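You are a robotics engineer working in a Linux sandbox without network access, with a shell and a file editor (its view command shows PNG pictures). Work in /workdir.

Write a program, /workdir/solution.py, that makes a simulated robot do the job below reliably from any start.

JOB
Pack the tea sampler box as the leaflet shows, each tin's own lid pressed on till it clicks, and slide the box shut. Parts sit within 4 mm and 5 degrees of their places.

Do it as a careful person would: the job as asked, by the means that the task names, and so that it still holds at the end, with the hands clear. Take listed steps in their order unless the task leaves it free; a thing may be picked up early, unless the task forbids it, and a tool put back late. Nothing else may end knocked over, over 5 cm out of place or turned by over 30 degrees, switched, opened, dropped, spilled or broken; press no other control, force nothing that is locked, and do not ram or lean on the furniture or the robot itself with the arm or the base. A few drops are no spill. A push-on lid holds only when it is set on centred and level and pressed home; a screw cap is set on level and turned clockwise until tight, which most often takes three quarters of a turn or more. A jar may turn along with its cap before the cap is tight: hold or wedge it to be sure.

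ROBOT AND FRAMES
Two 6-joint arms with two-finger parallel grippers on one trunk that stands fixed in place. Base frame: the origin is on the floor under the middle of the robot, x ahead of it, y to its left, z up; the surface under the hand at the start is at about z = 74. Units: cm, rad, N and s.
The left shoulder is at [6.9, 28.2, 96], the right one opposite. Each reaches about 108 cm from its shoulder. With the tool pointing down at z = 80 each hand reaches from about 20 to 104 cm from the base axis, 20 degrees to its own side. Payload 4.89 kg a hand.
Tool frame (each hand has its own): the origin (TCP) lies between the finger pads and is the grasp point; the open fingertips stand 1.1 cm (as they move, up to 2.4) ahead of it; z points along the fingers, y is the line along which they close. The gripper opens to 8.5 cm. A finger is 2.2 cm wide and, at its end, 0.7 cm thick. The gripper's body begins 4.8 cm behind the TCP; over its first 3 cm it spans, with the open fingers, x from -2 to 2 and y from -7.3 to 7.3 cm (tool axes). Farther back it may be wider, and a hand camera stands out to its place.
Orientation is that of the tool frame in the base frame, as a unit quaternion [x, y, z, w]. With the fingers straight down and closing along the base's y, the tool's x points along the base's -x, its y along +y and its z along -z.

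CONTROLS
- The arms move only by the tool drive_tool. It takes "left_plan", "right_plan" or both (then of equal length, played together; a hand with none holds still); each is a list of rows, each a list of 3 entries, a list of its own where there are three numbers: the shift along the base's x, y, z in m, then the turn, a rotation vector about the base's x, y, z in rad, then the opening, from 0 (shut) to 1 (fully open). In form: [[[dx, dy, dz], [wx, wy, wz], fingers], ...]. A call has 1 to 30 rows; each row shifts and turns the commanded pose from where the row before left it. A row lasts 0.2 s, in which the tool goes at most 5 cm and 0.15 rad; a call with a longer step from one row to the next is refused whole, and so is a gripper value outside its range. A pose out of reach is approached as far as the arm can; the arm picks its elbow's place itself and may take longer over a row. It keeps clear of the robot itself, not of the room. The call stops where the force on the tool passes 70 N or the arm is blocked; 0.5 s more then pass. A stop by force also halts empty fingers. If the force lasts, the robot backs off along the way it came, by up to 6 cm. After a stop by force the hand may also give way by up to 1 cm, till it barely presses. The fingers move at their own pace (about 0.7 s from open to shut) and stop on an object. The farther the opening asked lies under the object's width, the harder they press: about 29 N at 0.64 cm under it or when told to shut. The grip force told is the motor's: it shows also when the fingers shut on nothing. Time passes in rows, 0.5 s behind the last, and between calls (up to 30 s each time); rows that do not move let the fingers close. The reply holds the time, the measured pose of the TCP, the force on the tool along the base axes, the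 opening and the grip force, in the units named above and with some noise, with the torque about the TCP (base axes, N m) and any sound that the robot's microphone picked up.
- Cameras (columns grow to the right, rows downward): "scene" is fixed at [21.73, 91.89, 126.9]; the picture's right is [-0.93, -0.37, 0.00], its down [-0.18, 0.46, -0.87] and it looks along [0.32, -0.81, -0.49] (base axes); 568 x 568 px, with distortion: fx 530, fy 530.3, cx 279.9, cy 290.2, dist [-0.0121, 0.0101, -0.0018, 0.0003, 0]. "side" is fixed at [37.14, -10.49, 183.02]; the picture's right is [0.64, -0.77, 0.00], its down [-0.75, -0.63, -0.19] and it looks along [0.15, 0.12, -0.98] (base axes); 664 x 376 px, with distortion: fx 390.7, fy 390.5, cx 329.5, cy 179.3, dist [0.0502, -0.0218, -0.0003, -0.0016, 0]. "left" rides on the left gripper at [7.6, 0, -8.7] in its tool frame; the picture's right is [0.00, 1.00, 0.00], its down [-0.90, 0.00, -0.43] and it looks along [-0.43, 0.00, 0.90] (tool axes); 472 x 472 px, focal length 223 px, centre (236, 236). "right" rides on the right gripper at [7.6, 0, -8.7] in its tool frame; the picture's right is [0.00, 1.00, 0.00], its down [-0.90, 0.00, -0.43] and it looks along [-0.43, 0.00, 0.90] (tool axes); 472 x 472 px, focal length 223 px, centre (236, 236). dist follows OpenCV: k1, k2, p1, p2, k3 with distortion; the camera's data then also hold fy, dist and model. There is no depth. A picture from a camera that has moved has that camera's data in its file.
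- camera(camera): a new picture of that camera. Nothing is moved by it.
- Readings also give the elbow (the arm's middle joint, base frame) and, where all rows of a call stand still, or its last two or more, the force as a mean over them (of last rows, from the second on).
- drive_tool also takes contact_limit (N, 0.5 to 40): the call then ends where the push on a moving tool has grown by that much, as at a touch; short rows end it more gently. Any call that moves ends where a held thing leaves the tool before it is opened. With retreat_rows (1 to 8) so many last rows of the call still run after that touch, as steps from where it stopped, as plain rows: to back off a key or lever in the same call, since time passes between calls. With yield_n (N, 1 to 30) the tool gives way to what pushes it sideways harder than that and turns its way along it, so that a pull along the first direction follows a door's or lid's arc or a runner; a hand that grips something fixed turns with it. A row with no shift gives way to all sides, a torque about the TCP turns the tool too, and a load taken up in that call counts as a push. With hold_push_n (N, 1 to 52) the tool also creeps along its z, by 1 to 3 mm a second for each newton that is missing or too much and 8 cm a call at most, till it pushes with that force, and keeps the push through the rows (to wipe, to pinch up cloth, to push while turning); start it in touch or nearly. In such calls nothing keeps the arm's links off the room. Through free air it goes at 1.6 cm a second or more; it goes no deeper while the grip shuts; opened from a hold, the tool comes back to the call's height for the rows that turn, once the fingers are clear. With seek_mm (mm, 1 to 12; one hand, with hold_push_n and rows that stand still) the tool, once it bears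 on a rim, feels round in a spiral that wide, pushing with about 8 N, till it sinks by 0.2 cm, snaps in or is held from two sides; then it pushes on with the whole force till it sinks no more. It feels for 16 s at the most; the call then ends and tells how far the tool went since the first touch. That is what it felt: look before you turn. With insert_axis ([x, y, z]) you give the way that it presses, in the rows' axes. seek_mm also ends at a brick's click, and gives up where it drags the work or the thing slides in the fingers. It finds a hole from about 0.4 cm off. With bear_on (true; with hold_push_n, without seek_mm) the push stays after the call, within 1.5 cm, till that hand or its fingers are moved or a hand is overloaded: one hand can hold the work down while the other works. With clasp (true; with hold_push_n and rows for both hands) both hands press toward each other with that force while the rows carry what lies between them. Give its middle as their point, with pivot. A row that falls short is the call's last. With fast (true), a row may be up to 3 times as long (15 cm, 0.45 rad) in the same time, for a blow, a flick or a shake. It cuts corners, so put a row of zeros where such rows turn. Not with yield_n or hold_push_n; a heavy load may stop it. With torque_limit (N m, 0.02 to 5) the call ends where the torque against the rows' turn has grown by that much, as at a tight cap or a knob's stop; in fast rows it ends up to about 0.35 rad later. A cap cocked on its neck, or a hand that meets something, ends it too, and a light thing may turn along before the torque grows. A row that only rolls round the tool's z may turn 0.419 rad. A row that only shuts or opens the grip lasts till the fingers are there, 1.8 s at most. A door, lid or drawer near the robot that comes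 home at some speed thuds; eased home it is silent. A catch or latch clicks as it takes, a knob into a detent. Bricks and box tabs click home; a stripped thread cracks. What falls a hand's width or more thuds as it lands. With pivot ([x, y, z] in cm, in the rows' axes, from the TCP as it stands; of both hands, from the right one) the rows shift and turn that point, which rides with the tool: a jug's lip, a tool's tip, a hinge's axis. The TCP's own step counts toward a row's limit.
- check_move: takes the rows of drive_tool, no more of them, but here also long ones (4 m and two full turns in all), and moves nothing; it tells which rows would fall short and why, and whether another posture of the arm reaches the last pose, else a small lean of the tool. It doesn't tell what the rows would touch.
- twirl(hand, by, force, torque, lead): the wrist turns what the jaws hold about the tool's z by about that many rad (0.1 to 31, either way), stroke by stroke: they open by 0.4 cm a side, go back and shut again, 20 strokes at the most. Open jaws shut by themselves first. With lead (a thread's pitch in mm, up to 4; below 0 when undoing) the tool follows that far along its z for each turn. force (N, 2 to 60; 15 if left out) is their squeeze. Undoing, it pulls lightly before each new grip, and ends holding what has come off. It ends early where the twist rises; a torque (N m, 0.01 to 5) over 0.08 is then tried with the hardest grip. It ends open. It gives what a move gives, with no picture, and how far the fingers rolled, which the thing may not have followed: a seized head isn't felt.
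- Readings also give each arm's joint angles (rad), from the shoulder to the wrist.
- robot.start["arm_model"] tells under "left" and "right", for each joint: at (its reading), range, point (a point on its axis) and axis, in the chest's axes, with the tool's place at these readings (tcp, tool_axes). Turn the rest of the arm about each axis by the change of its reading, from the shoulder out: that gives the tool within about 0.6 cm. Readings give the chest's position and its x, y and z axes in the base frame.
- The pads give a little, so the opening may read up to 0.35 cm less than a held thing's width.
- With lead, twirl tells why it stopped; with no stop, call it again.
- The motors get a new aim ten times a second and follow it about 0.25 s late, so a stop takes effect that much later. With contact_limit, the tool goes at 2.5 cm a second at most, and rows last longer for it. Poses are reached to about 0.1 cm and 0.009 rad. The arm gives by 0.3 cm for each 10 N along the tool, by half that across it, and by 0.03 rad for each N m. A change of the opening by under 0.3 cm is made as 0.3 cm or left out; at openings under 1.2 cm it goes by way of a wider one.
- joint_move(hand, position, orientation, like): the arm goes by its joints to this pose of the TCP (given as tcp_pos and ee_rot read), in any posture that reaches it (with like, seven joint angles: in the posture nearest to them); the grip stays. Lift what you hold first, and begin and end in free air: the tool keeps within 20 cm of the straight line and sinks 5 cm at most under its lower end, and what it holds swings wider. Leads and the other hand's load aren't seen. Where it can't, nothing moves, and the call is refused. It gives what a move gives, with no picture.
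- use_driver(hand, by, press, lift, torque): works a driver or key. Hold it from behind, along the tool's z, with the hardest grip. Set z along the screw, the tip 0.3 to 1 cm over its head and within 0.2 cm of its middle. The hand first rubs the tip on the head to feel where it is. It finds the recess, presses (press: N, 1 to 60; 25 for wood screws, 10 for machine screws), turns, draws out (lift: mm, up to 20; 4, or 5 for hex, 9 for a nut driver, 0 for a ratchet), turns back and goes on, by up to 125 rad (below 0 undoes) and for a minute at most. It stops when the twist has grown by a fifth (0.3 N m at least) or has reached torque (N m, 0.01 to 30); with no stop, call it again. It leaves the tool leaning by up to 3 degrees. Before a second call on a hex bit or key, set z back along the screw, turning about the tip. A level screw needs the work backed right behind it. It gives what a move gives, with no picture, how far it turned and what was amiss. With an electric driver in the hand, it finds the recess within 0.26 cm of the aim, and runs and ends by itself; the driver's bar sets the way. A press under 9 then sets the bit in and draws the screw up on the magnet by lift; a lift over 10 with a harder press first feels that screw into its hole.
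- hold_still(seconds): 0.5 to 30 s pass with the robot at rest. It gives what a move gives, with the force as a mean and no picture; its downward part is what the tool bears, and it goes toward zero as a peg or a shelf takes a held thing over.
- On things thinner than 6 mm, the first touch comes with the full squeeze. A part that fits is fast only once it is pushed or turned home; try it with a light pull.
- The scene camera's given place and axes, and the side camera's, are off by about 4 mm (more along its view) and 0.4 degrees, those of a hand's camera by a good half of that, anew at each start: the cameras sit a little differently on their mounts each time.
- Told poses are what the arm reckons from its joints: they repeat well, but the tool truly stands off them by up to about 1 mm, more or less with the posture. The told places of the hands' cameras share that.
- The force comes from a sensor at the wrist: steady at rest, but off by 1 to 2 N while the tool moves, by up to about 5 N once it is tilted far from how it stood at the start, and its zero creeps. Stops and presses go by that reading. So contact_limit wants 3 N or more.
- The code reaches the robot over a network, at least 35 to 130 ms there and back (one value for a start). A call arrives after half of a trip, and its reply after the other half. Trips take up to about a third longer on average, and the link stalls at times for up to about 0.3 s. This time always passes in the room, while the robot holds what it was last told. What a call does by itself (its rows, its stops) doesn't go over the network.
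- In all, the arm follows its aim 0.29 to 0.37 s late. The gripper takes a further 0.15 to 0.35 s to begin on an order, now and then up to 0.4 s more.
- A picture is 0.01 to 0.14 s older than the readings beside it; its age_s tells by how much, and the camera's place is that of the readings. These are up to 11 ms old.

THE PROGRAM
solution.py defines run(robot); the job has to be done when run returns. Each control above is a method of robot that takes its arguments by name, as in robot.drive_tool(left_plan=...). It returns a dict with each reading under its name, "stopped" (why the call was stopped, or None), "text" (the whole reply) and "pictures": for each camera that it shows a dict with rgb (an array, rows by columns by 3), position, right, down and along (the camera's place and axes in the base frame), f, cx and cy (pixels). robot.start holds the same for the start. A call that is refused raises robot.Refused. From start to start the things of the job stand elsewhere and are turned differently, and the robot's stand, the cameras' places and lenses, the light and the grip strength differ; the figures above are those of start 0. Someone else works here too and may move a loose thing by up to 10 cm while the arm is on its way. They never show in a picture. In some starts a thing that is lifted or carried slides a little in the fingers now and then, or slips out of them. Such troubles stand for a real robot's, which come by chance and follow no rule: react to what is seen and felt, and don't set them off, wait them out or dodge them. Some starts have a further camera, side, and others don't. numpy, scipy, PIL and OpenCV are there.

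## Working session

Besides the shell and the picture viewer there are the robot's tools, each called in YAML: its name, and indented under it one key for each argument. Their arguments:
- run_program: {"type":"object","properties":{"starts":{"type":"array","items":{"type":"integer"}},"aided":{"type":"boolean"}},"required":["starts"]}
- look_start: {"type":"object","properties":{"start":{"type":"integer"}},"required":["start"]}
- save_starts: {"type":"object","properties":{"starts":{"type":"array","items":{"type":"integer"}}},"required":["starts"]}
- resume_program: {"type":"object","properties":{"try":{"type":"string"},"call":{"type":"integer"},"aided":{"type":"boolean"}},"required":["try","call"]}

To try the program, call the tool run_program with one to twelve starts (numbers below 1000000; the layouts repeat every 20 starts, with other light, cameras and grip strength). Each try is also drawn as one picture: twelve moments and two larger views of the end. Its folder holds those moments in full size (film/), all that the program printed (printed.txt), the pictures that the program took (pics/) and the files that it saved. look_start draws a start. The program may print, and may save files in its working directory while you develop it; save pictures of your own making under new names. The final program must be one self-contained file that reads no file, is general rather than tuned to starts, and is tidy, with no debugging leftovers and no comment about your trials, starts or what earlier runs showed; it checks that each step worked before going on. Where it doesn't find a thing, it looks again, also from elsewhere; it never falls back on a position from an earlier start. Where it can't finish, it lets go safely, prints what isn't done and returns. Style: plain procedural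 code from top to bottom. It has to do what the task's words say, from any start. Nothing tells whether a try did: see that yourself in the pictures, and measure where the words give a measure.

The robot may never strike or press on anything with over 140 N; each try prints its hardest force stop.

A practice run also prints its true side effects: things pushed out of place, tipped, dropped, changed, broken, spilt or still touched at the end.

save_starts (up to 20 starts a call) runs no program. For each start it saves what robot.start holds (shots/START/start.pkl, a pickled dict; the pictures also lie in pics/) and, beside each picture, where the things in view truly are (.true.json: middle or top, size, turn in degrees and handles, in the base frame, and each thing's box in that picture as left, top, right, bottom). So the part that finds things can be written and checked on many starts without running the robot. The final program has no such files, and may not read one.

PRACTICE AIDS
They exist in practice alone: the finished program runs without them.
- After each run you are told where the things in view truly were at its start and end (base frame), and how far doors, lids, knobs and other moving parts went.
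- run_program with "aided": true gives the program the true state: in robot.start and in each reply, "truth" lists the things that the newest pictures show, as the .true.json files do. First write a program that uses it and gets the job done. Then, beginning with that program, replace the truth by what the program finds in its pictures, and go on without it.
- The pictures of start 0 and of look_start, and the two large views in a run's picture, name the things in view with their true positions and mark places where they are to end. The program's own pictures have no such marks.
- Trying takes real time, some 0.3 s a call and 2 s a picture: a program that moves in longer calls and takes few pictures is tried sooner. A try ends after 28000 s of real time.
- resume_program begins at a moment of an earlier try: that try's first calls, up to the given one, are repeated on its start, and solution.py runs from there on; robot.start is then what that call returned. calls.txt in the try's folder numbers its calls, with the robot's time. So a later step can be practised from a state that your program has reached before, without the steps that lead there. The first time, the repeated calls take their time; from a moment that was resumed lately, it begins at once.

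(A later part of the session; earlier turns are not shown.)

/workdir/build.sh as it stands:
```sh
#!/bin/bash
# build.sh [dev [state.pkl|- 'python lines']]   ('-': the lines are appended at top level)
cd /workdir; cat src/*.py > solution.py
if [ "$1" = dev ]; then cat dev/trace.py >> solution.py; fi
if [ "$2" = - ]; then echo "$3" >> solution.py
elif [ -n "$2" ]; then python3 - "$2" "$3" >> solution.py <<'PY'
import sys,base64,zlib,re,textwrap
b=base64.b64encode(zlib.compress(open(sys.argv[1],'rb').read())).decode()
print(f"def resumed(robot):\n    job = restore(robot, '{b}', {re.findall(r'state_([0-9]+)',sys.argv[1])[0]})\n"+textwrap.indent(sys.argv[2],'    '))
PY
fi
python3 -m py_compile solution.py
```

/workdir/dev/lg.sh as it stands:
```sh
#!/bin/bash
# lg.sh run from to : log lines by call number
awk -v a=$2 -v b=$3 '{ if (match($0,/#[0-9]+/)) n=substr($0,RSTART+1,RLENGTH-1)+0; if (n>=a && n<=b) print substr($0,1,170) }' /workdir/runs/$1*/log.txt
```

```bash
cd /workdir; dev/lg.sh 037_start44 0 9999 | head -50; ./build.sh dev runs/029_start40/state_232.pkl 'DEV.most=DEV.calls+250; pack(job,"blue pea tin")'
```

```text
#306 t=454 pack ['mint tin']
#306 t=454 mend_tin ['mint tin']
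  #308 r lim 4.0 box[-2.24 -0.6   6.82] F[-0.2  0.   0.5] w0.0  
  #309 r lim 10.0 box[-2.34  1.62  8.25] F[ 2.6  0.4 -0.2] w0.0  
  #315 TRUE long divider (-0.11 0.01 z2.4 t0 y0); short divider6.3 (-0.06 -0.05 z2.4 t0 y91); short divider0.5 (-0.09 -0.06 z2.4 t0 y90); short divider-5.3 (-0.02 -0.06 z
  #318 refind_box FILLED_BOX 0.95 [ 0. -0.  0.  0.  0. -0.]
  #320 r lim 8.0 box[-2.19  2.21  7.63] F[-0.3  0.  -0.3] w4.35  
  #321 r lim 6.0 box[-2.16  2.12  6.55] F[ 0.6 -0.3  0.4] w4.35  
  #322 r fingers 3.10 -> 3.87 grip 24.3
  #324 r lim 10.0 box[-2.19  2.33 11.49] F[ 0.   0.  -0.4] w3.87  
  #326 r lim 4.0 box[-33.34  -9.94   6.36] F[-0.1 -0.2  0.6] w3.84 row 5 (right hand): TOUCH 
#328 t=498 relocate ['mint tin']
#328 t=498 survey []
  box [63.33 -4.31 74.01] 84.2 lost {'mint tin'}
  #378 refind_box FILLED_BOX 0.78 [ 0.07 -0.01  0.    0.    0.   -0.11]
  #378 found 11s 0.60 base[ 70.07 -38.03  76.26] box[-32.91 -10.17   2.25] tilt 90 yaw -96
#378 t=560 mend_tin ['mint tin']
  pinches 48 0s best 0.12 w4.6
  pinches 631 1s best 2.10 w4.6
#378 t=560 fetch_askew ['mint tin']
  handover 1s ease 2.10 w4.6 pinch at [1.27 0.   0.1 ] z [-1.  0.  0.] meet [51.92  6.9  83.52]
  #381 r lim 6.0 box[-31.61 -10.27   5.38] F[-0.4 -0.1  0.3] w6.11  
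  #384 r lim 5.0 box[-31.6  -10.15   3.44] F[0.1 0.  0.2] w6.11  
  #385 r fingers 3.80 -> 4.51 grip 24.5
  #386 r lim 10.0 box[-31.61 -10.22   4.99] F[ 0.2 -0.6 -0.6] w4.51  
  #390 l lim 6.0 box[14.85 12.55 14.48] F[ 1.8  2.7 -1.7] w6.11  
  #392 l lim 5.0 box[13.38 12.52 13.05] F[ 1.7  2.8 -1.6] w6.11  
  #393 l fingers 3.55 -> 4.24 grip 19.6
  #393 l opened 3.55 -> 4.24 F[3.  0.8 1. ]
  #400 measure_grip TIN 0.96 [-0.01  0.    0.06 -0.08 -0.81 -0.  ]
  #400 measure_grip TIN 0.89 [-0.04  0.   -0.    0.   -0.   -0.  ]
  kind mint tin {'rooi': 2.33, 'blue': 1.93, 'mint': 0.09, 'fenn': 0.46, 'hibi': 2.81, 'caca': 1.59} 1.0
  #400 refind_box FILLED_BOX 0.99 [-0.    0.03  0.    0.    0.    0.09]
  #402 l lim 4.0 box[-2.39  2.83  6.39] F[ 0.8 -0.3  0.5] w4.24  
  #407 TRUE mint tin (-0.00 -0.14 z2.5 t0)
  #410 refind_box FILLED_BOX 0.96 [-0.01  0.01  0.    0.    0.   -0.  ]
  #410 look_over TIN 1.00 [ 0.09  0.03  0.   -0.08  0.03  0.  ]
```

resume_program:
  try: "029_start40"
  call: 232
  aided: true

```text
start 40: the program ran to its end; ended at 623 s after 170 calls; force stops 0; side effects: none; picture: runs/038_start40/film.png
truly, at the start (base frame, cm): sampler box middle [62.8, 6.7, 77.1], turned -89.0 degrees; long divider middle [57.3, -24.5, 76.4], turned -92.0 degrees; short divider middle [45.3, -23.9, 76.4], turned -92.0 degrees; short divider middle [49.3, -24.1, 76.4], turned -92.0 degrees; short divider middle [53.3, -24.2, 76.4], turned -92.0 degrees; rooibos tin middle [66.4, 31.2, 75.9], turned -167.0 degrees; mint tin middle [58.8, 24.6, 75.9], turned 95.0 degrees; hibiscus tin middle [76.0, 7.2, 75.9], turned 117.0 degrees; blue pea tin middle [73.5, 23.3, 75.9], turned -38.0 degrees; fennel tin middle [58.8, 33.3, 75.9], turned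 -58.0 degrees; cacao tin middle [81.4, 33.3, 75.9], turned -127.0 degrees; caddy scoop middle [69.8, -12.2, 74.9], turned 135.0 degrees; sliding lid middle [44.1, 8.8, 74.9], turned -90.0 degrees; rooibos lid middle [76.7, 43.8, 74.6], turned 2.0 degrees; mint lid middle [41.2, 31.0, 74.6], turned 12.0 degrees; hibiscus lid middle [46.0, 50.3, 74.6], turned 15.0 degrees
truly, at the end (base frame, cm): sampler box middle [62.6, 7.1, 77.1], turned -89.0 degrees; long divider middle [62.6, 8.7, 76.4], turned -90.0 degrees; short divider middle [62.7, 0.8, 76.4], turned -179.0 degrees; short divider middle [62.6, 6.6, 76.4], turned -179.0 degrees; short divider middle [62.5, 12.3, 76.4], turned -179.0 degrees; rooibos tin middle [65.5, 15.2, 76.5], turned -126.0 degrees; mint tin middle [58.8, 24.6, 75.9], turned 95.0 degrees; hibiscus tin middle [76.0, 7.2, 75.9], turned 117.0 degrees; blue pea tin middle [59.7, 15.3, 76.5], turned -105.0 degrees; fennel tin middle [58.8, 33.3, 75.9], turned -58.0 degrees; cacao tin middle [81.4, 33.3, 75.9], turned -127.0 degrees; caddy scoop middle [69.8, -12.2, 74.9], turned 135.0 degrees; sliding lid middle [44.1, 8.8, 74.9], turned -90.0 degrees; rooibos lid middle [76.7, 43.8, 74.6], turned 2.0 degrees; mint lid middle [41.2, 31.0, 74.6], turned 12.0 degrees; hibiscus lid middle [46.0, 50.3, 74.6], turned 15.0 degrees
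calls 402 clock 622.5
off:
```

```bash
cd /workdir; dev/lg.sh 038_start40 0 9999 | head -24; ./build.sh dev runs/029_start43/state_219.pkl 'DEV.most=DEV.calls+250; pack(job,"rooibos tin")'
```

```text
#232 t=338 pack ['blue pea tin']
#232 t=338 mend_tin ['blue pea tin']
  #234 l lim 4.0 box[-4.74 -2.63  6.94] F[ 0.1  0.1 -0.5] w0.0  
  #235 l lim 10.0 box[-6.96 -2.56  8.41] F[ 0.2  0.2 -0.4] w0.0  
  #241 TRUE long divider (0.00 0.03 z2.4 t0 y-1); short divider6.3 (0.00 -0.01 z2.4 t0 y-90); short divider0.5 (-0.00 -0.01 z2.4 t0 y-90); short divider-5.3 (-0.00 -0.01 
  #244 refind_box FILLED_BOX 0.97 [-0.  0.  0.  0.  0. -0.]
  #246 l lim 8.0 box[-7.47 -2.88  7.62] F[0.3 0.1 0. ] w4.45  
  #247 l lim 6.0 box[-7.43 -2.87  7.32] F[0.  0.  0.3] w4.45 row 5 (left hand): TOUCH 
  #248 l lim 10.0 box[-7.43 -2.87 12.28] F[-0.2  0.2 -0.4] w4.45  
#248 t=370 relocate ['blue pea tin']
#248 t=370 survey []
  box [62.76  6.8  74.03] -89.5 lost {'blue pea tin'}
  #298 refind_box FILLED_BOX 0.94 [-0.01  0.01  0.    0.    0.    0.03]
  #298 found 13s 0.52 base[60.01 15.7  76.93] box[-8.91 -2.67  2.9 ] tilt 90 yaw 79
#298 t=430 mend_tin ['blue pea tin']
  #300 l lim 4.0 box[-4.51 -2.79  6.85] F[0.  0.3 0.3] w0.0  
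  #301 l lim 10.0 box[-6.67 -2.74  8.28] F[ 0.6 -2.3 -0.1] w0.0  
  #307 TRUE blue pea tin (0.75 0.33 z2.9 t90)
  #310 refind_box FILLED_BOX 0.96 [ 0. -0.  0.  0.  0. -0.]
  #312 l lim 8.0 box[-7.58 -2.76  7.63] F[-0.1  0.2 -0.2] w4.4  
  #313 l lim 6.0 box[-7.45 -2.81  6.58] F[-0.3  0.8  0. ] w4.4  
  #314 l fingers 3.10 -> 3.89 grip 29.9
  #316 l lim 10.0 box[-7.62 -2.75 11.47] F[ 0.   0.3 -0.8] w3.89  
  #318 l lim 4.0 box[-20.59   7.54   6.  ] F[0.  0.2 0.2] w3.89 row 5 (left hand): TOUCH 
```

resume_program:
  try: "029_start43"
  call: 219
  aided: true

```text
start 43: the program ran to its end; ended at 593 s after 158 calls; force stops 0; side effects: none; picture: runs/039_start43/film.png
truly, at the start (base frame, cm): sampler box middle [55.8, -9.6, 77.1], turned -88.0 degrees; long divider middle [50.2, -41.7, 76.4], turned -106.0 degrees; short divider middle [38.7, -38.3, 76.4], turned -106.0 degrees; short divider middle [42.6, -39.4, 76.4], turned -106.0 degrees; short divider middle [46.4, -40.5, 76.4], turned -106.0 degrees; rooibos tin middle [41.5, 40.3, 75.9], turned 97.0 degrees; mint tin middle [54.5, 27.0, 75.9], turned -78.0 degrees; hibiscus tin middle [61.7, 13.5, 75.9], turned -80.0 degrees; blue pea tin middle [57.1, 41.1, 75.9], turned -57.0 degrees; fennel tin middle [68.3, -4.9, 75.9], turned -20.0 degrees; cacao tin middle [69.9, 6.9, 75.9], turned -33.0 degrees; caddy scoop middle [67.9, -39.4, 74.9], turned 31.0 degrees; sliding lid middle [38.4, -8.3, 74.9], turned -87.0 degrees; rooibos lid middle [46.0, 29.5, 74.6], turned -136.0 degrees; mint lid middle [36.1, 11.1, 74.6], turned 160.0 degrees; hibiscus lid middle [53.6, 7.5, 74.6], turned 33.0 degrees
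truly, at the end (base frame, cm): sampler box middle [55.7, -9.6, 77.1], turned -88.0 degrees; long divider middle [55.6, -7.9, 76.4], turned -88.0 degrees; short divider middle [55.8, -15.9, 76.4], turned 2.0 degrees; short divider middle [55.6, -10.1, 76.4], turned 3.0 degrees; short divider middle [55.4, -4.3, 76.4], turned 2.0 degrees; rooibos tin middle [58.3, -1.6, 76.5], turned 146.0 degrees; mint tin middle [54.5, 27.0, 75.9], turned -78.0 degrees; hibiscus tin middle [61.7, 13.5, 75.9], turned -80.0 degrees; blue pea tin middle [57.1, 41.1, 75.9], turned -57.0 degrees; fennel tin middle [68.3, -4.9, 75.9], turned -20.0 degrees; cacao tin middle [69.9, 6.9, 75.9], turned -33.0 degrees; caddy scoop middle [67.9, -39.4, 74.9], turned 31.0 degrees; sliding lid middle [38.4, -8.3, 74.9], turned -87.0 degrees; rooibos lid middle [46.0, 29.5, 74.6], turned -136.0 degrees; mint lid middle [36.1, 11.1, 74.6], turned 160.0 degrees; hibiscus lid middle [53.6, 7.5, 74.6], turned 33.0 degrees
most=DEV.calls+250; pack(job,"rooibos tin")
                            ~~~~^^^^^^^^^^^^^^^^^^^
  File "solution.py", line 1898, in g
    try: out = f(job, *a, **k)
               ~^^^^^^^^^^^^^^
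  File "solution.py", line 1774, in pack
    raise Trouble(f"cannot pack the {name}")
<run_path>.Trouble: cannot pack the rooibos tin

calls 377 clock 592.7
off: rootin 0.30
```

```bash
cd /workdir; dev/lg.sh 039_start43 0 9999 | head -40
```

```text
#219 t=350 pack ['rooibos tin']
#219 t=350 relocate ['rooibos tin']
#219 t=350 survey []
  #223 TRUE long divider (-0.00 -0.04 z2.4 t0 y0); short divider6.3 (-0.00 -0.12 z2.4 t0 y90); short divider0.5 (-0.00 -0.12 z2.4 t0 y91); short divider-5.3 (-0.01 -0.11 
  box [55.61 -9.68 74.03] -87.9 lost {'rooibos tin'}
  #269 refind_box FILLED_BOX 0.91 [-0.02  0.06  0.    0.    0.    0.21]
  #269 found 12s 0.65 base[58.24 -1.69 76.16] box[-7.86  2.89  2.15] tilt 0 yaw 147
#269 t=414 mend_tin ['rooibos tin']
  #271 r lim 4.0 box[-7.85  2.94  6.87] F[-0.4 -0.4  1.7] w0.0 row 8 (right hand): TOUCH 
  #278 refind_box FILLED_BOX 0.97 [-0.   -0.01  0.    0.    0.    0.02]
  #278 look_over TIN 1.00 [ 0.22  0.23 -0.04 -0.07  0.06 -0.  ]
#278 t=443 mend_tin ['rooibos tin']
  #280 r lim 4.0 box[-7.92  2.99  6.86] F[-0.1  0.2  1.3] w0.0 row 8 (right hand): TOUCH 
  #287 refind_box FILLED_BOX 0.95 [-0.   -0.    0.    0.    0.   -0.02]
  #287 look_over TIN 0.99 [ 0.23  0.23 -0.   -0.13 -0.1  -0.  ]
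#287 t=456 mend_tin ['rooibos tin']
  #289 r lim 4.0 box[-7.88  3.03  6.86] F[ 0.5 -0.4  1.4] w0.0 row 8 (right hand): TOUCH 
  #296 refind_box FILLED_BOX 0.94 [0.   0.02 0.   0.   0.   0.05]
  #296 look_over TIN 0.99 [ 0.24  0.23 -0.02 -0.13 -0.01  0.  ]
#296 t=470 mend_tin ['rooibos tin']
  #298 r lim 4.0 box[-7.96  3.01  6.87] F[0.2 0.  1.1] w0.0 row 8 (right hand): TOUCH 
  #305 refind_box FILLED_BOX 0.96 [-0.01 -0.02  0.    0.    0.   -0.03]
  #305 look_over TIN 0.99 [ 0.22  0.23 -0.03 -0.16  0.04 -0.  ]
#305 t=484 mend_tin ['rooibos tin']
  #307 r lim 4.0 box[-7.97  3.11  6.87] F[0.4 0.4 1. ] w0.0 row 8 (right hand): TOUCH 
  #314 refind_box FILLED_BOX 0.96 [0.01 0.   0.   0.   0.   0.02]
  #314 look_over TIN 1.00 [ 0.23  0.23 -0.03 -0.19  0.05 -0.  ]
#314 t=497 mend_tin ['rooibos tin']
  #316 r lim 4.0 box[-7.97  3.08  6.84] F[-0.1 -0.1  1.4] w0.0 row 8 (right hand): TOUCH 
  #323 refind_box FILLED_BOX 0.96 [-0.01  0.01  0.    0.    0.    0.  ]
  #323 look_over TIN 1.00 [ 0.22  0.23 -0.05 -0.17  0.14 -0.  ]
#323 t=511 mend_tin ['rooibos tin']
  #325 r lim 4.0 box[-8.    3.09  6.86] F[0.3 0.4 1.4] w0.0 row 8 (right hand): TOUCH 
  #332 refind_box FILLED_BOX 0.96 [-0.   -0.    0.    0.    0.   -0.01]
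  #332 look_over TIN 1.00 [ 0.22  0.23 -0.05 -0.11  0.09 -0.  ]
#332 t=524 mend_tin ['rooibos tin']
  #334 r lim 4.0 box[-8.09  3.12  6.85] F[-0.3  0.   1.6] w0.0 row 8 (right hand): TOUCH 
  #341 refind_box FILLED_BOX 0.96 [-0.03  0.01  0.    0.    0.    0.04]
  #341 look_over TIN 1.00 [ 0.23  0.23 -0.04 -0.12  0.05  0.  ]
#341 t=538 mend_tin ['rooibos tin']
```

```bash
cd /workdir; dev/lg.sh 029_start43 212 470 | grep -v -E "survey|relocate|refind|  box " | head -50
```

```text
  #212 found 33s 0.65 base[58.2  -1.65 76.18] box[-7.9   2.85  2.17] tilt 0 yaw 129
  #214 r lim 6.0 box[-7.47  2.3   8.38] F[-0.2  0.2  0.7] w5.32  
  #216 r lim 5.0 box[-7.47  2.3   6.46] F[ 1.  -0.6  2. ] w5.32  
  #217 r opened 3.55 -> 3.52 F[-0.2 -0.8  8. ]
  #219 TROUBLE in fetch: the fingers missed the rooibos tin
  #269 found 16s 0.64 base[58.24 -1.68 76.17] box[-7.87  2.89  2.16] tilt 0 yaw 130
  #272 l lim 6.0 box[-7.41  2.44  8.53] F[ 0.4 -1.4  1.7] w5.32  
  #276 l lim 5.0 box[-7.42  2.42  6.49] F[ 0.1 -1.3  0.9] w5.32  
  #277 l opened 3.55 -> 3.56 F[-1.5 -0.3  7. ]
  #279 TROUBLE in fetch: the fingers missed the rooibos tin
  #328 found 29s 0.64 base[58.28 -1.72 76.17] box[-7.82  2.93  2.16] tilt 0 yaw 104
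  #331 l lim 6.0 box[-7.38  2.48  8.48] F[ 0.2 -1.   1. ] w4.84  
  #334 l lim 5.0 box[-7.39  2.47  6.43] F[ 0.3 -1.  -0.2] w4.84  
  #335 l fingers 3.55 -> 4.08 grip 17.6
  #335 l opened 3.55 -> 4.08 F[ 0.1 -0.4  3.6]
  #336 l lim None box[-7.33  2.41 10.  ] F[-0.3 -0.2 -0.3] w3.4 row 3 (left hand): the held thing left the tool 
  #336 TROUBLE in put_in: the rooibos tin slipped out of the fingers
  #339 TRUE rooibos tin (0.30 0.18 z2.5 t0)
  #385 found 29s 0.66 base[58.48 -1.66 76.16] box[-7.94  3.1   2.15] tilt 0 yaw 145
  drag 25s None
  #388 l lim 6.0 box[-7.44  2.53  8.32] F[ 0.7 -0.5  0.6] w5.32  
  #390 l lim 5.0 box[-7.4   2.55  6.38] F[-0.5 -0.4  0.6] w5.32  
  #391 l fingers 3.55 -> 4.12 grip 19.0
  #391 l opened 3.55 -> 4.12 F[-0.5 -0.3  5. ]
  #392 l lim None box[-7.49  2.47 10.03] F[-0.3 -0.6 -0.5] w3.44 row 3 (left hand): the held thing left the tool 
  #392 TROUBLE in put_in: the rooibos tin slipped out of the fingers
  #395 TRUE rooibos tin (0.41 0.37 z2.5 t0)
  #441 found 27s 0.64 base[58.64 -1.8  76.15] box[-7.79  3.26  2.14] tilt 0 yaw 165
  #444 l lim 6.0 box[-7.4   2.7   8.46] F[ 0.7 -0.7  1.2] w4.88  
  #447 l lim 5.0 box[-7.44  2.59  6.55] F[ 0.  -1.   0.5] w4.88 row 5 (left hand): TOUCH 
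  #448 l opened 3.55 -> 3.48 F[-0.4 -1.5  4.6]
  #450 TROUBLE in fetch: the fingers missed the rooibos tin
```

```bash
cd /workdir && ls && wc -l src/*.py && cat build.sh && ls runs | tail -5
```

```text
__pycache__
ba.py
build.sh
dev
e.py
geo.py
lib0.py
m1.py
m2.py
m3.py
m4.py
m5.py
m6.py
mont.py
par.sh
pics
runs
shots
solution.py
src
src_v1
start0
summ.py
t1.py
t10.py
t11.py
t12.py
t13.py
t14.py
t15.py
t16.py
t17.py
t18.py
t19.py
t2.py
t20.py
t21.py
t22.py
t23.py
t24.py
t25.py
t26.py
t27.py
t28.py
t29.py
t3.py
t30.py
t31.py
t32.py
t4.py
t5.py
t6.py
t7.py
t8.py
t9.py
t_cal.py
t_cal2.py
v
   55 src/a_head.py
  304 src/b_geom.py
  242 src/c_arm.py
  160 src/d_vision.py
  404 src/e_search.py
  258 src/f_grip.py
  315 src/g_steps.py
   75 src/h_run.py
 1813 total
#!/bin/bash
# build.sh [dev [state.pkl|- 'python lines']]   ('-': the lines are appended at top level)
cd /workdir; cat src/*.py > solution.py
if [ "$1" = dev ]; then cat dev/trace.py >> solution.py; fi
if [ "$2" = - ]; then echo "$3" >> solution.py
elif [ -n "$2" ]; then python3 - "$2" "$3" >> solution.py <<'PY'
import sys,base64,zlib,re,textwrap
b=base64.b64encode(zlib.compress(open(sys.argv[1],'rb').read())).decode()
print(f"def resumed(robot):\n    job = restore(robot, '{b}', {re.findall(r'state_([0-9]+)',sys.argv[1])[0]})\n"+textwrap.indent(sys.argv[2],'    '))
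PY
fi
python3 -m py_compile solution.py
035_start44
036_start44
037_start44
038_start40
039_start43
```

```bash
cd /workdir && cat src/a_head.py src/b_geom.py
```

```text
"""Packs the tea sampler box in the leaflet's order: dividers, tins, their lids ("caps"), scoop, sliding lid.

Lengths are in cm, angles in degrees, poses are 4 x 4 matrices. Everything is located by matching the parts' edges
in the pictures of the hand cameras. Each part is measured again in the fingers and checked once it is in the box.
"""
from functools import cache
from itertools import cycle, product
from operator import itemgetter
from types import SimpleNamespace

import cv2
import numpy as np
from scipy.ndimage import gaussian_filter, maximum_filter
from scipy.optimize import linear_sum_assignment
from scipy.spatial import ConvexHull
from scipy.spatial.transform import Rotation

HANDS = ("left", "right")
SIDE, OTHER = {"left": 1, "right": -1}, {"left": "right", "right": "left"}
SHOULDER, ARM_OFFSET, ARM_LENGTH, WRIST_OFFSET, WRIST_LENGTH = (6.0, 42.0, 96.0), 13.4, 81.7, 10.0, 24.2
LEAST_SPAN, LEAST_RADIUS, FULL_OPENING = 16.0, 21.0, 8.53
MOUNT_SPREAD = [0.3, 0.3, 0.4, 0.004, 0.004, 0.004]
WORK_AREA = (24, 100, -54, 64)

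# The box's frame lies on the table under its middle; x points to the end where the lid slides in.
FLOOR, LEDGE, RIM, BOX_END = 0.6, 5.2, 6.2, 11.7
LONG_SEAT, SHORT_SEATS, SCOOP_SEAT, LID_SEAT = -1.7, (-5.3, 0.5, 6.3), 9.2, 0.2
CELLS = {"rooibos": (-8.2, 2.9), "blue pea": (-8.2, -2.9), "mint": (-2.4, 2.9), "fennel": (-2.4, -2.9),
         "hibiscus": (3.4, 2.9), "cacao": (3.4, -2.9)}
DIVIDER_HEIGHT, LONG_HALF, SHORT_HALF, LID_HALF = 3.6, 9.15, 5.55, 11.5
TIN_HEIGHT, RIM_PLAY, CAP_HEIGHT, CAP_SEAT = 3.9, 0.94, 1.2, 3.63
CLEAR_HEIGHT = RIM + 1.4

# How far a packed part may be from its seat: sideways, in height, in tilt and in yaw.
TOLERANCES = {"long": (0.3, 0.3, 4, 3), "short": (0.3, 0.3, 4, 3), "tin": (0.22, 0.3, 4, 180), "cap": (0.4, 0.65, 12, 180),
              "scoop": (0.3, 0.3, 5, 3.5), "lid": (0.25, 0.3, 3, 3)}

# How much the fingers open to let go of a part in the box, and the room they want round them, if need be less and less.
RELEASES = {"long": 1.2, "short": 1.2, "tin": 0.45, "cap": 0.36, "scoop": 0.52, "lid": 0.45}
CLEARANCES = (0.02, -0.15, -0.35)

# Colours as log(red / green) and log(blue / green), with the table as grey. A tin is known by its tea.
COLOURS = {"rooibos tin": (0.48, -0.21), "blue pea tin": (-0.03, 0.12), "mint tin": (-0.09, -0.34),
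           "fennel tin": (0.03, -0.34), "hibiscus tin": (0.42, 0.13), "cacao tin": (0.21, -0.09),
           "rooibos cap": (0.55, -0.92), "blue pea cap": (-0.5, 0.54), "mint cap": (-0.48, -0.4),
           "fennel cap": (0.14, -1.27), "hibiscus cap": (0.95, -0.05), "cacao cap": (0.33, -0.24)}
LIGHT_WOOD, DARK_WOOD = (0.24, -0.35), (0.22, -0.13)
DIVIDERS = ("long divider", "first short divider", "second short divider", "third short divider")
ORDER = (*DIVIDERS, *COLOURS, "scoop", "sliding lid")


class Trouble(Exception):
    """A step that did not work."""


# ---------------------------------------------------------------- geometry

def frame(x=0.0, y=0.0, z=0.0, yaw=0.0, pitch=0.0, roll=0.0):
    pose = np.eye(4)
    pose[:3, :3] = Rotation.from_euler("ZYX", [yaw, pitch, roll], degrees=True).as_matrix()
    pose[:3, 3] = x, y, z
    return pose


def nudge(step):
    """The pose for a shift and a rotation vector (rad)."""
    pose = np.eye(4)
    pose[:3, :3] = cv2.Rodrigues(np.asarray(step[3:6], float))[0]
    pose[:3, 3] = step[:3]
    return pose


def inverse(pose):
    return np.linalg.inv(pose)


def apply(pose, points):
    return np.asarray(points, float) @ pose[:3, :3].T + pose[:3, 3]


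def raised(pose, height):
    return frame(z=height) @ pose


def wrap(angle):
    return (angle + 180.0) % 360.0 - 180.0


def yaw_of(pose):
    return np.degrees(np.arctan2(pose[1, 0], pose[0, 0]))


def tilt_of(pose):
    return np.degrees(np.arccos(np.clip(pose[2, 2], -1, 1)))


def unit(vectors):
    return vectors / (np.linalg.norm(vectors, axis=-1, keepdims=True) + 1e-9)


def twist(a, b):
    """The shift and the rotation vector from pose a to pose b, along a's axes."""
    step = inverse(a) @ b
    return np.r_[step[:3, 3], Rotation.from_matrix(step[:3, :3]).as_rotvec()]


def apart(a, b):
    return np.linalg.norm(a[:2, 3] - b[:2, 3])


DOWN = frame(pitch=180.0)


def tool_at(x, y, z, yaw=0.0):
    """The tool pointing down; its camera looks towards yaw."""
    return frame(x, y, z, yaw) @ DOWN


def heading(tool):
    """The tool's yaw, as it would be if it were swung straight back to point down."""
    _, _, z, w = Rotation.from_matrix((tool @ DOWN)[:3, :3]).as_quat()
    return wrap(2 * np.degrees(np.arctan2(z, w)))


def backed(tool, distance):
    return tool @ frame(z=-distance)


def tip_length(width):
    """How far the fingertips stand ahead of the TCP at this opening."""
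    return float(np.interp(width, [0.0, 1.5, 3.0, 4.85, 6.5, FULL_OPENING], [2.40, 2.43, 2.36, 2.14, 1.77, 1.1]))


# ---------------------------------------------------------------- shapes: edges to look for, blocks that they fill

ANY_STEP, DARK_ON_LEFT, THIN_LINE = 0, 1, 2


def line(a, b, count):
    """Edges are rows of a point, a direction and how the edge looks."""
    a, b = np.array(a, float), np.array(b, float)
    points = a + np.outer((np.arange(count) + 0.5) / count, b - a)
    return np.hstack([points, np.tile([*unit(b - a), ANY_STEP], (count, 1))])


def circle(radius, z, count, x=0.0, y=0.0, look=ANY_STEP):
    cos, sin = np.cos(np.arange(count) * 2 * np.pi / count), np.sin(np.arange(count) * 2 * np.pi / count)
    return np.stack(np.broadcast_arrays(x + radius * cos, y + radius * sin, z, -sin, cos, 0.0, look), 1)


def mirrored(*edges):
    """The edges and their mirror images in y."""
    edges = np.vstack(edges)
    return np.vstack([edges, edges * [1, -1, 1, 1, -1, 1, 1]])


def rectangle(x0, x1, half, z, cut=0.2):
    side = [(x0, half - cut), (x0 + cut, half), (x1 - cut, half), (x1, half - cut)]
    corners = side + [(x, -y) for x, y in side[::-1]]
    return np.vstack([line((*a, z), (*b, z), max(1, int(2 * np.hypot(b[0] - a[0], b[1] - a[1]))))
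                      for a, b in zip(corners, corners[1:] + corners[:1])])


def shape(edges, blocks, outline=False):
    """Blocks are rows of x0, x1, y0, y1, z0, z1. With outline, only steps against what lies behind the thing count."""
    return SimpleNamespace(edges=np.vstack(edges), blocks=np.array(blocks, float), outline=outline)


def corners_of(thing):
    return thing.blocks[:, list(product((0, 1), (2, 3), (4, 5)))].reshape(-1, 3)


def boxed(thing):
    """The same shape with one block around all of it."""
    return shape([thing.edges], [np.c_[corners_of(thing).min(0), corners_of(thing).max(0)].ravel()])


def box_shape(spots):
    edges = [mirrored(line((-11.5, 6.38, RIM), (11.5, 6.38, RIM), 44), line((-11.1, 5.6, RIM), (10.7, 5.6, RIM), 30),
                      line((11.68, 6.38, 0.5), (11.68, 6.38, 6), 8), line((-11.68, 6.38, 0.5), (-11.68, 6.38, 6), 8),
                      line((11.68, 6.1, RIM), (11.68, 6.3, RIM), 6)),
             line((-11.68, -6.2, RIM), (-11.68, 6.2, RIM), 30), line((-11.3, -5.4, RIM), (-11.3, 5.4, RIM), 12),
             line((11.68, -5.8, 5.18), (11.68, 5.8, 5.18), 30), line((10.9, -5.4, 5.18), (10.9, 5.4, 5.18), 18)]
    edges += [circle(2.1, 0.67, 28, *CELLS[name]) for name in spots]
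    blocks = [(-11.7, 11.7, 5.6, 6.4, 0, RIM), (-11.7, 11.7, -6.4, -5.6, 0, RIM), (10.9, 11.7, -6.4, 6.4, 0, LEDGE),
              (-11.7, -10.9, -6.4, 6.4, 0, LEDGE), (-11.7, -11.3, -6.4, 6.4, 0, RIM), (-11.7, 11.7, -6.4, 6.4, 0, FLOOR)]
    return shape(edges, blocks)


def divider_shape(half, slots=()):
    """A standing divider as seen from above. The frame lies at the middle of the lower edge."""
    top = DIVIDER_HEIGHT
    ends = [-half] + [slot + side for slot in slots for side in (-0.25, 0.25)] + [half]
    edges = [line((x, -0.13, top), (x, 0.13, top), 4) for x in ends]
    edges += [line((x, -0.13, 0), (x, 0.13, 0), 2) for x in (-half, half)]
    edges += [mirrored(line((a + 0.1, 0.2, top), (b - 0.1, 0.2, top), int(2 * (b - a))))
              for a, b in zip(ends[::2], ends[1::2])]
    edges += [mirrored(line((x, 0.2, 0.3), (x, 0.2, top - 0.3), 5)) for x in (-half, half)]
    return shape(edges, [(-half, half, -0.2, 0.2, 0, top)])


def board_shape(half, slots, open_side):
    """A divider as seen from any side; its slots open at the height open_side."""
    top = DIVIDER_HEIGHT
    edges = [line((-half, 0.2, z), (half, 0.2, z), int(3 * half)) for z in (0, top)]
    edges += [line((x, 0.2, 0.2), (x, 0.2, top - 0.2), 8) for x in (-half, half)]
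    edges += [line((slot + side, 0.2, top / 2), (slot + side, 0.2, open_side), 6) for slot in slots for side in (-0.25, 0.25)]
    return shape([mirrored(*edges)], [(-half, half, -0.2, 0.2, 0, top)])


def rack_place(name):
    """Where a divider stands in the rack, whose frame lies on the table under the long one."""
    return frame(0, -4.0 * DIVIDERS.index(name), FLOOR)


def rack_shape(names):
    """The rack with the named dividers in it."""
    edges = [rectangle(-5.0, 5.0, 7.75, FLOOR)[::2] - [0, 6, 0, 0, 0, 0, 0]]
    edges += [line((x, -13.7, 1.75), (x, 1.7, 1.75), 12) for x in (-4.5, -3.0, 3.0, 4.5)]
    blocks = [(-5, 5, -13.75, 1.75, 0, FLOOR), (3, 4.5, -13.75, 1.75, 0, 1.75), (-4.5, -3, -13.75, 1.75, 0, 1.75)]
    for name in names:
        divider, shift = LONG if name == DIVIDERS[0] else SHORT, rack_place(name)[:3, 3]
        edges.append(divider.edges + [*shift, 0, 0, 0, 0])
        blocks.append(divider.blocks[0] + shift.repeat(2))
    return shape(edges, blocks)


def round_blocks(radius, low, high):
    return [(-x, x, -y, y, low, high) for x, y in circle(radius, 0, 32)[1:8, :2]]


def marks(radius, z, painted):
    """A ring of points that are painted (1) or not (-1)."""
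    return np.c_[circle(radius, z, 12)[:, :3], np.full(12, painted)]


def patch(xs, ys, zs):
    """A grid of points that show the part's colour."""
    return np.array(list(product(xs, ys, zs, [1])), float)


def gripper_blocks(width):
    """What the gripper hides from its own camera."""
    inner, outer, tip = width / 2 - 0.25, width / 2 + 1.5, tip_length(width)
    return np.array([(-1.25, 1.25, inner, outer, -4, tip + 0.1), (-1.25, 1.25, -outer, -inner, -4, tip + 0.1),
                     (-2.0, 2.0, inner - 1, 8, -9, tip - 3.6), (-2.0, 2.0, -8, 1 - inner, -9, tip - 3.6),
                     (-4.0, 2.6, -8, 8, -9, -4.6)])


@cache
def hand_shape(width):
    """Points along the outside of the fingers, the gripper's body, its camera and the wrist, and their blocks."""
    y, tip = width / 2, tip_length(width)
    finger = [(1.1, y, tip), (1.1, y + 0.65, tip), (1.1, y + 0.65, tip - 3.7), (1.1, y, tip - 3.7), (1.1, y, tip)]
    back = [(0.73, y + 1.3, tip - 0.65), (0.73, y + 1.3, tip - 3), (1.8, y + 2.2, tip - 4.4), (2.0, 7.3, -4.8),
            (2.0, 7.3, -7.8), (4.0, 4.0, -14.0), (6.0, 6.0, -24.0)]
    ways = [*zip(finger, finger[1:]), *zip(back, back[1:]), ((11.0, 3, -9.0), (7.0, 3, -6.5))]
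    ways += [((x, y, z), (0, y, z)) for x, y, z in (finger[0], finger[1], back[0], (2.0, 2.0, -4.8), (11.0, 0, -9.0))]
    edges = mirrored(*[line(a, b, 6) for a, b in ways], *[line(a, np.add(a, 1e-3), 1) for a, _ in ways])
    edges = np.vstack([edges, (edges * [-1, 1, 1, -1, 1, 1, 1])[edges[:, 0] < 6.5]])
    blocks = [(-1.1, 1.1, y, y + 1.3, -4.8, tip), (-1.8, 1.8, 0, y + 2.4, -4.8, tip - 3.7), (-2, 2, 0, 7.3, -7.8, -4.8),
              (-4.5, 4.5, 0, 4.5, -24, -7.8), (2, 11, 0, 3, -12, -6.5)]
    return shape([edges], blocks + [(x0, x1, -y1, -y0, z0, z1) for x0, x1, y0, y1, z0, z1 in blocks])


LONG_SLOTS = [seat - LONG_SEAT for seat in SHORT_SEATS]
EMPTY_BOX, FILLED_BOX = box_shape([name for name in CELLS if name != "cacao"]), box_shape([])
LONG, SHORT = divider_shape(LONG_HALF, LONG_SLOTS), divider_shape(SHORT_HALF)
LONG_BOARD, SHORT_BOARD = board_shape(LONG_HALF, LONG_SLOTS, DIVIDER_HEIGHT), board_shape(SHORT_HALF, [0], 0)
RACK = rack_shape([])
TIN = shape([circle(1.93, TIN_HEIGHT, 40, look=DARK_ON_LEFT)], round_blocks(2.3, 0, 3.05) + round_blocks(2.1, 3.0, 3.85))
WHOLE_TIN = shape([TIN.edges] + [circle(2.3, z, 28) for z in (0.1, 0.8, 2.1, 3.05)] + [circle(2.12, 3.85, 28)], TIN.blocks)
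CAP = shape([circle(2.42, 1.12, 40), circle(2.42, 0, 40), circle(2.0, CAP_HEIGHT, 40, look=THIN_LINE)],
            round_blocks(2.42, 0, 1.12), outline=True)
WHOLE_CAP = shape([CAP.edges, circle(2.2, 0, 40)], CAP.blocks)
PAINT = {"tin": np.vstack([marks(1.5, 0, 1), marks(2.3, 0.45, 1), marks(2.3, 1.45, -1), marks(2.3, 2.6, 1),
                           marks(2.15, 3.5, -1), marks(1.1, 3.85, 1)]),
         "cap": np.vstack([marks(1.6, 0, 1), marks(1.6, CAP_HEIGHT, 1), marks(2.42, 0.6, 1)]),
         "long": patch(np.linspace(-8.2, 8.2, 9), (-0.2, 0.2), (0.9, 2.7)),
         "short": patch(np.linspace(-4.7, 4.7, 8), (-0.2, 0.2), (0.9, 2.7)),
         "scoop": np.vstack([patch((-4, -2.4, -0.8), (-0.68, 0.68), [0.9]), patch((-4, -2.4, -0.8), [0], (0.4, 1.35)),
                             patch((1.2, 2.5, 3.9), (-1.3, 1.3), [1.0]), patch((1.2, 2.5, 3.9), [0], (0.0, 1.8))]),
         "lid": np.vstack([patch((7, 9), (-4, 0, 4), (0, 0.4)), patch((-9, -3, 3), (-5.45, 5.45), (0, 0.4))])}
SCOOP = shape([rectangle(0.3, 4.8, 1.3, 1.8, 0.6), rectangle(0.7, 4.55, 1.0, 1.8, 0.4),
               mirrored(line((-4.6, 0.68, 1.35), (0.1, 0.68, 1.35), 10), line((-4.6, 0.68, 0.4), (0.1, 0.68, 0.4), 10)),
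               line((-4.75, -0.5, 1.35), (-4.75, 0.5, 1.35), 3), line((-4.75, -0.5, 0.4), (-4.75, 0.5, 0.4), 3)],
              [(-4.75, 0.3, -0.68, 0.68, 0.4, 1.35), (0.6, 4.5, 1.0, 1.3, 0, 1.8), (0.6, 4.5, -1.3, -1.0, 0, 1.8),
               (0.6, 4.5, -1.3, 1.3, 0, 0.35)])
WHOLE_SCOOP = shape([rectangle(0.3, 4.8, 1.3, 1.7, 0.6), rectangle(0.35, 4.75, 1.25, 0.3, 0.6),
                     rectangle(0.7, 4.55, 1.0, 1.8, 0.4) * [1, 1, 1, -1, -1, -1, 0] + [0, 0, 0, 0, 0, 0, DARK_ON_LEFT],
                     *[rectangle(-4.75, 0.3, 0.68, z) for z in (0.4, 1.35)]],
                    [SCOOP.blocks[0], (0.6, 4.5, -1.25, 1.25, 0.3, 1.7), (0.35, 4.75, -0.7, 0.7, 0.3, 1.7)], outline=True)
SLIDER = shape([rectangle(-11.5, 11.5, 5.9, z) for z in (0.0, 0.4)] + [rectangle(-10.4, 6.0, 5.0, z) for z in (0.0, 0.4)]
               + [rectangle(10.2, 11.5, 5.3, 1.75)],
               [(-11.5, 11.5, 5.0, 5.9, 0, 0.4), (-11.5, 11.5, -5.9, -5.0, 0, 0.4), (-11.5, -10.4, -5.9, 5.9, 0, 0.4),
                (6.0, 11.5, -5.9, 5.9, 0, 0.4), (10.2, 11.5, -5.3, 5.3, 0, 1.75)], outline=True)
LEAFLET = shape([line((0.2, -20.8, 0.25), (0.2, 20.8, 0.25), 60), mirrored(line((0, 20.9, 0.1), (11.5, 20.9, 16.4), 30))],
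                [(12, 22, -20, 20, 0, 1)])
LEAFLET_ROOM = shape([LEAFLET.edges], [(0.7 * z - margin, 22, -20.9 - margin, 20.9 + margin, z, z + 1)
                                       for z, margin in enumerate(np.minimum(0.2 * np.arange(28), 0.6))])
OPEN_PADS = mirrored(line((1.1, 4.22, 0.70), (1.1, 4.80, 0.70), 5), line((0.8, 4.11, 0.69), (-0.5, 4.11, 0.69), 6),
                     line((-0.78, 4.11, 0.2), (-0.78, 4.11, -2.4), 10), line((1.1, 4.4, 0.3), (1.1, 4.4, -2.5), 8),
                     line((1.1, 4.91, 0.5), (1.1, 4.91, -0.1), 3))


# ---------------------------------------------------------------- the parts

def part_of(kind, seen, whole, middle, holds, width, seats, spins, pinches):
    """Seen and whole: its shape from above and from any side. Holds: the tool's poses in its frame from which it can be
    put in, the best first. Seats: its poses in the box. Spins: the turns that leave it alike. Pinches: further places
    to take it by, as a point, the direction in which the fingers close and the width there."""
    return SimpleNamespace(kind=kind, seen=seen, whole=whole, middle=np.array(middle, float), holds=holds, width=width,
                           seats=seats, spins=spins, pinches=pinches)


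def divider_part(name):
    z, is_long = DIVIDER_HEIGHT - 1.5 + tip_length(0.4), name == DIVIDERS[0]
    half = LONG_HALF if is_long else SHORT_HALF
    places = np.linspace(1.2 - half, half - 1.2, 9 if is_long else 7)
    pinches = [((x, 0, DIVIDER_HEIGHT / 2), (0, 0, 1), DIVIDER_HEIGHT) for x in places]
    pinches += [((x, 0, height), (0, 1, 0), 0.4) for x in (0.6 - half, *places[1::2], half - 0.6) for height in (0.6, 3.0)]
    if is_long:
        return part_of("long", LONG, LONG_BOARD, (0, 0, 1.8), [tool_at(0, 0, z, yaw) for yaw in (0, 180)], 0.4,
                       [frame(LONG_SEAT, 0, FLOOR)], [0], pinches)
    seats = [frame(SHORT_SEATS[DIVIDERS.index(name) - 1], 0, FLOOR, yaw) for yaw in (90, -90)]
    return part_of("short", SHORT, SHORT_BOARD, (0, 0, 1.8), [tool_at(-1.7, 0, z)], 0.4, seats, [0, 180], pinches)


def round_part(name):
    """Fingers reach into a corner cell only slantwise and set off towards the middle of the box."""
    (x, y), kind, spins = CELLS[name[:-4]], name[-3:], range(0, 360, 15)
    top, depths, width, z = (TIN_HEIGHT, (0.85, 0.24), 4.35, FLOOR) if kind == "tin" else (CAP_HEIGHT, (0.72, 0.45), 4.85, CAP_SEAT)
    shift, yaws, seats = 0.0, [0], [frame(x, y, z, yaw) for yaw in (90, -90)]
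    if x < SHORT_SEATS[0]:
        shift, yaws, seats = 0.75, [0, 180], [frame(x, y, z, -47 * np.sign(y))]
    holds = [tool_at(shift, 0, top - depth + tip_length(width), yaw) for depth in depths for yaw in yaws]
    across = circle(1, 0, 24)[:12, :3]
    if kind == "tin":
        pinches = [((0, 0, height), way, 4.6) for way in across for height in (0.1, 0.6, 1.5, 2.5)]
        pinches += [((1.7 * a, 1.7 * b, TIN_HEIGHT / 2), (0, 0, 1), TIN_HEIGHT) for a, b, _ in circle(1, 0, 12)[:, :3]]
        return part_of(kind, TIN, WHOLE_TIN, (0, 0, 1.55), holds, width, seats, spins, pinches)
    pinches = [((0, 0, 0.6), way, width) for way in across]
    pinches += [((1.9 * a, 1.9 * b, 0.6), (0, 0, 1), CAP_HEIGHT) for a, b, _ in circle(1, 0, 12)[:, :3]]
    return part_of(kind, CAP, WHOLE_CAP, (0, 0, 0.6), holds, width, seats, spins, pinches)


PARTS = {name: divider_part(name) for name in DIVIDERS} | {name: round_part(name) for name in COLOURS}
PARTS["scoop"] = part_of("scoop", SCOOP, WHOLE_SCOOP, (0, 0, 0.9),
                         [tool_at(2.55, -1.15, 1.0 + tip_length(0.3), yaw) for yaw in (0, 180)], 0.35,
                         [frame(SCOOP_SEAT, 0, FLOOR, -90)], [0],
                         [((x, 0, 0.85), way, width) for x in (-3.8, -2.4, -1.2) for way, width in (((0, 1, 0), 1.45), ((0, 0, 1), 1.2))]
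                         + [((2.55, 0, 0.9), (0, 1, 0), 2.6), ((2.55, 0, 0.9), (0, 0, 1), 1.8)])
PARTS["sliding lid"] = part_of("lid", SLIDER, SLIDER, (0, 0, 0.2),
                               [tool_at(10.85, 0, 0.55 + tip_length(1.3), yaw) for yaw in (90, -90)], 1.35,
                               [frame(LID_SEAT, 0, LEDGE)], [0],
                               [((10.85, y, 1.2), (1, 0, 0), 1.35) for y in (-4, 0, 4)]
                               + [((x, y, 0.2), (0, 0, 1), 0.4) for x in (-10.9, 0, 8) for y in (-5.3, 5.3)])
```

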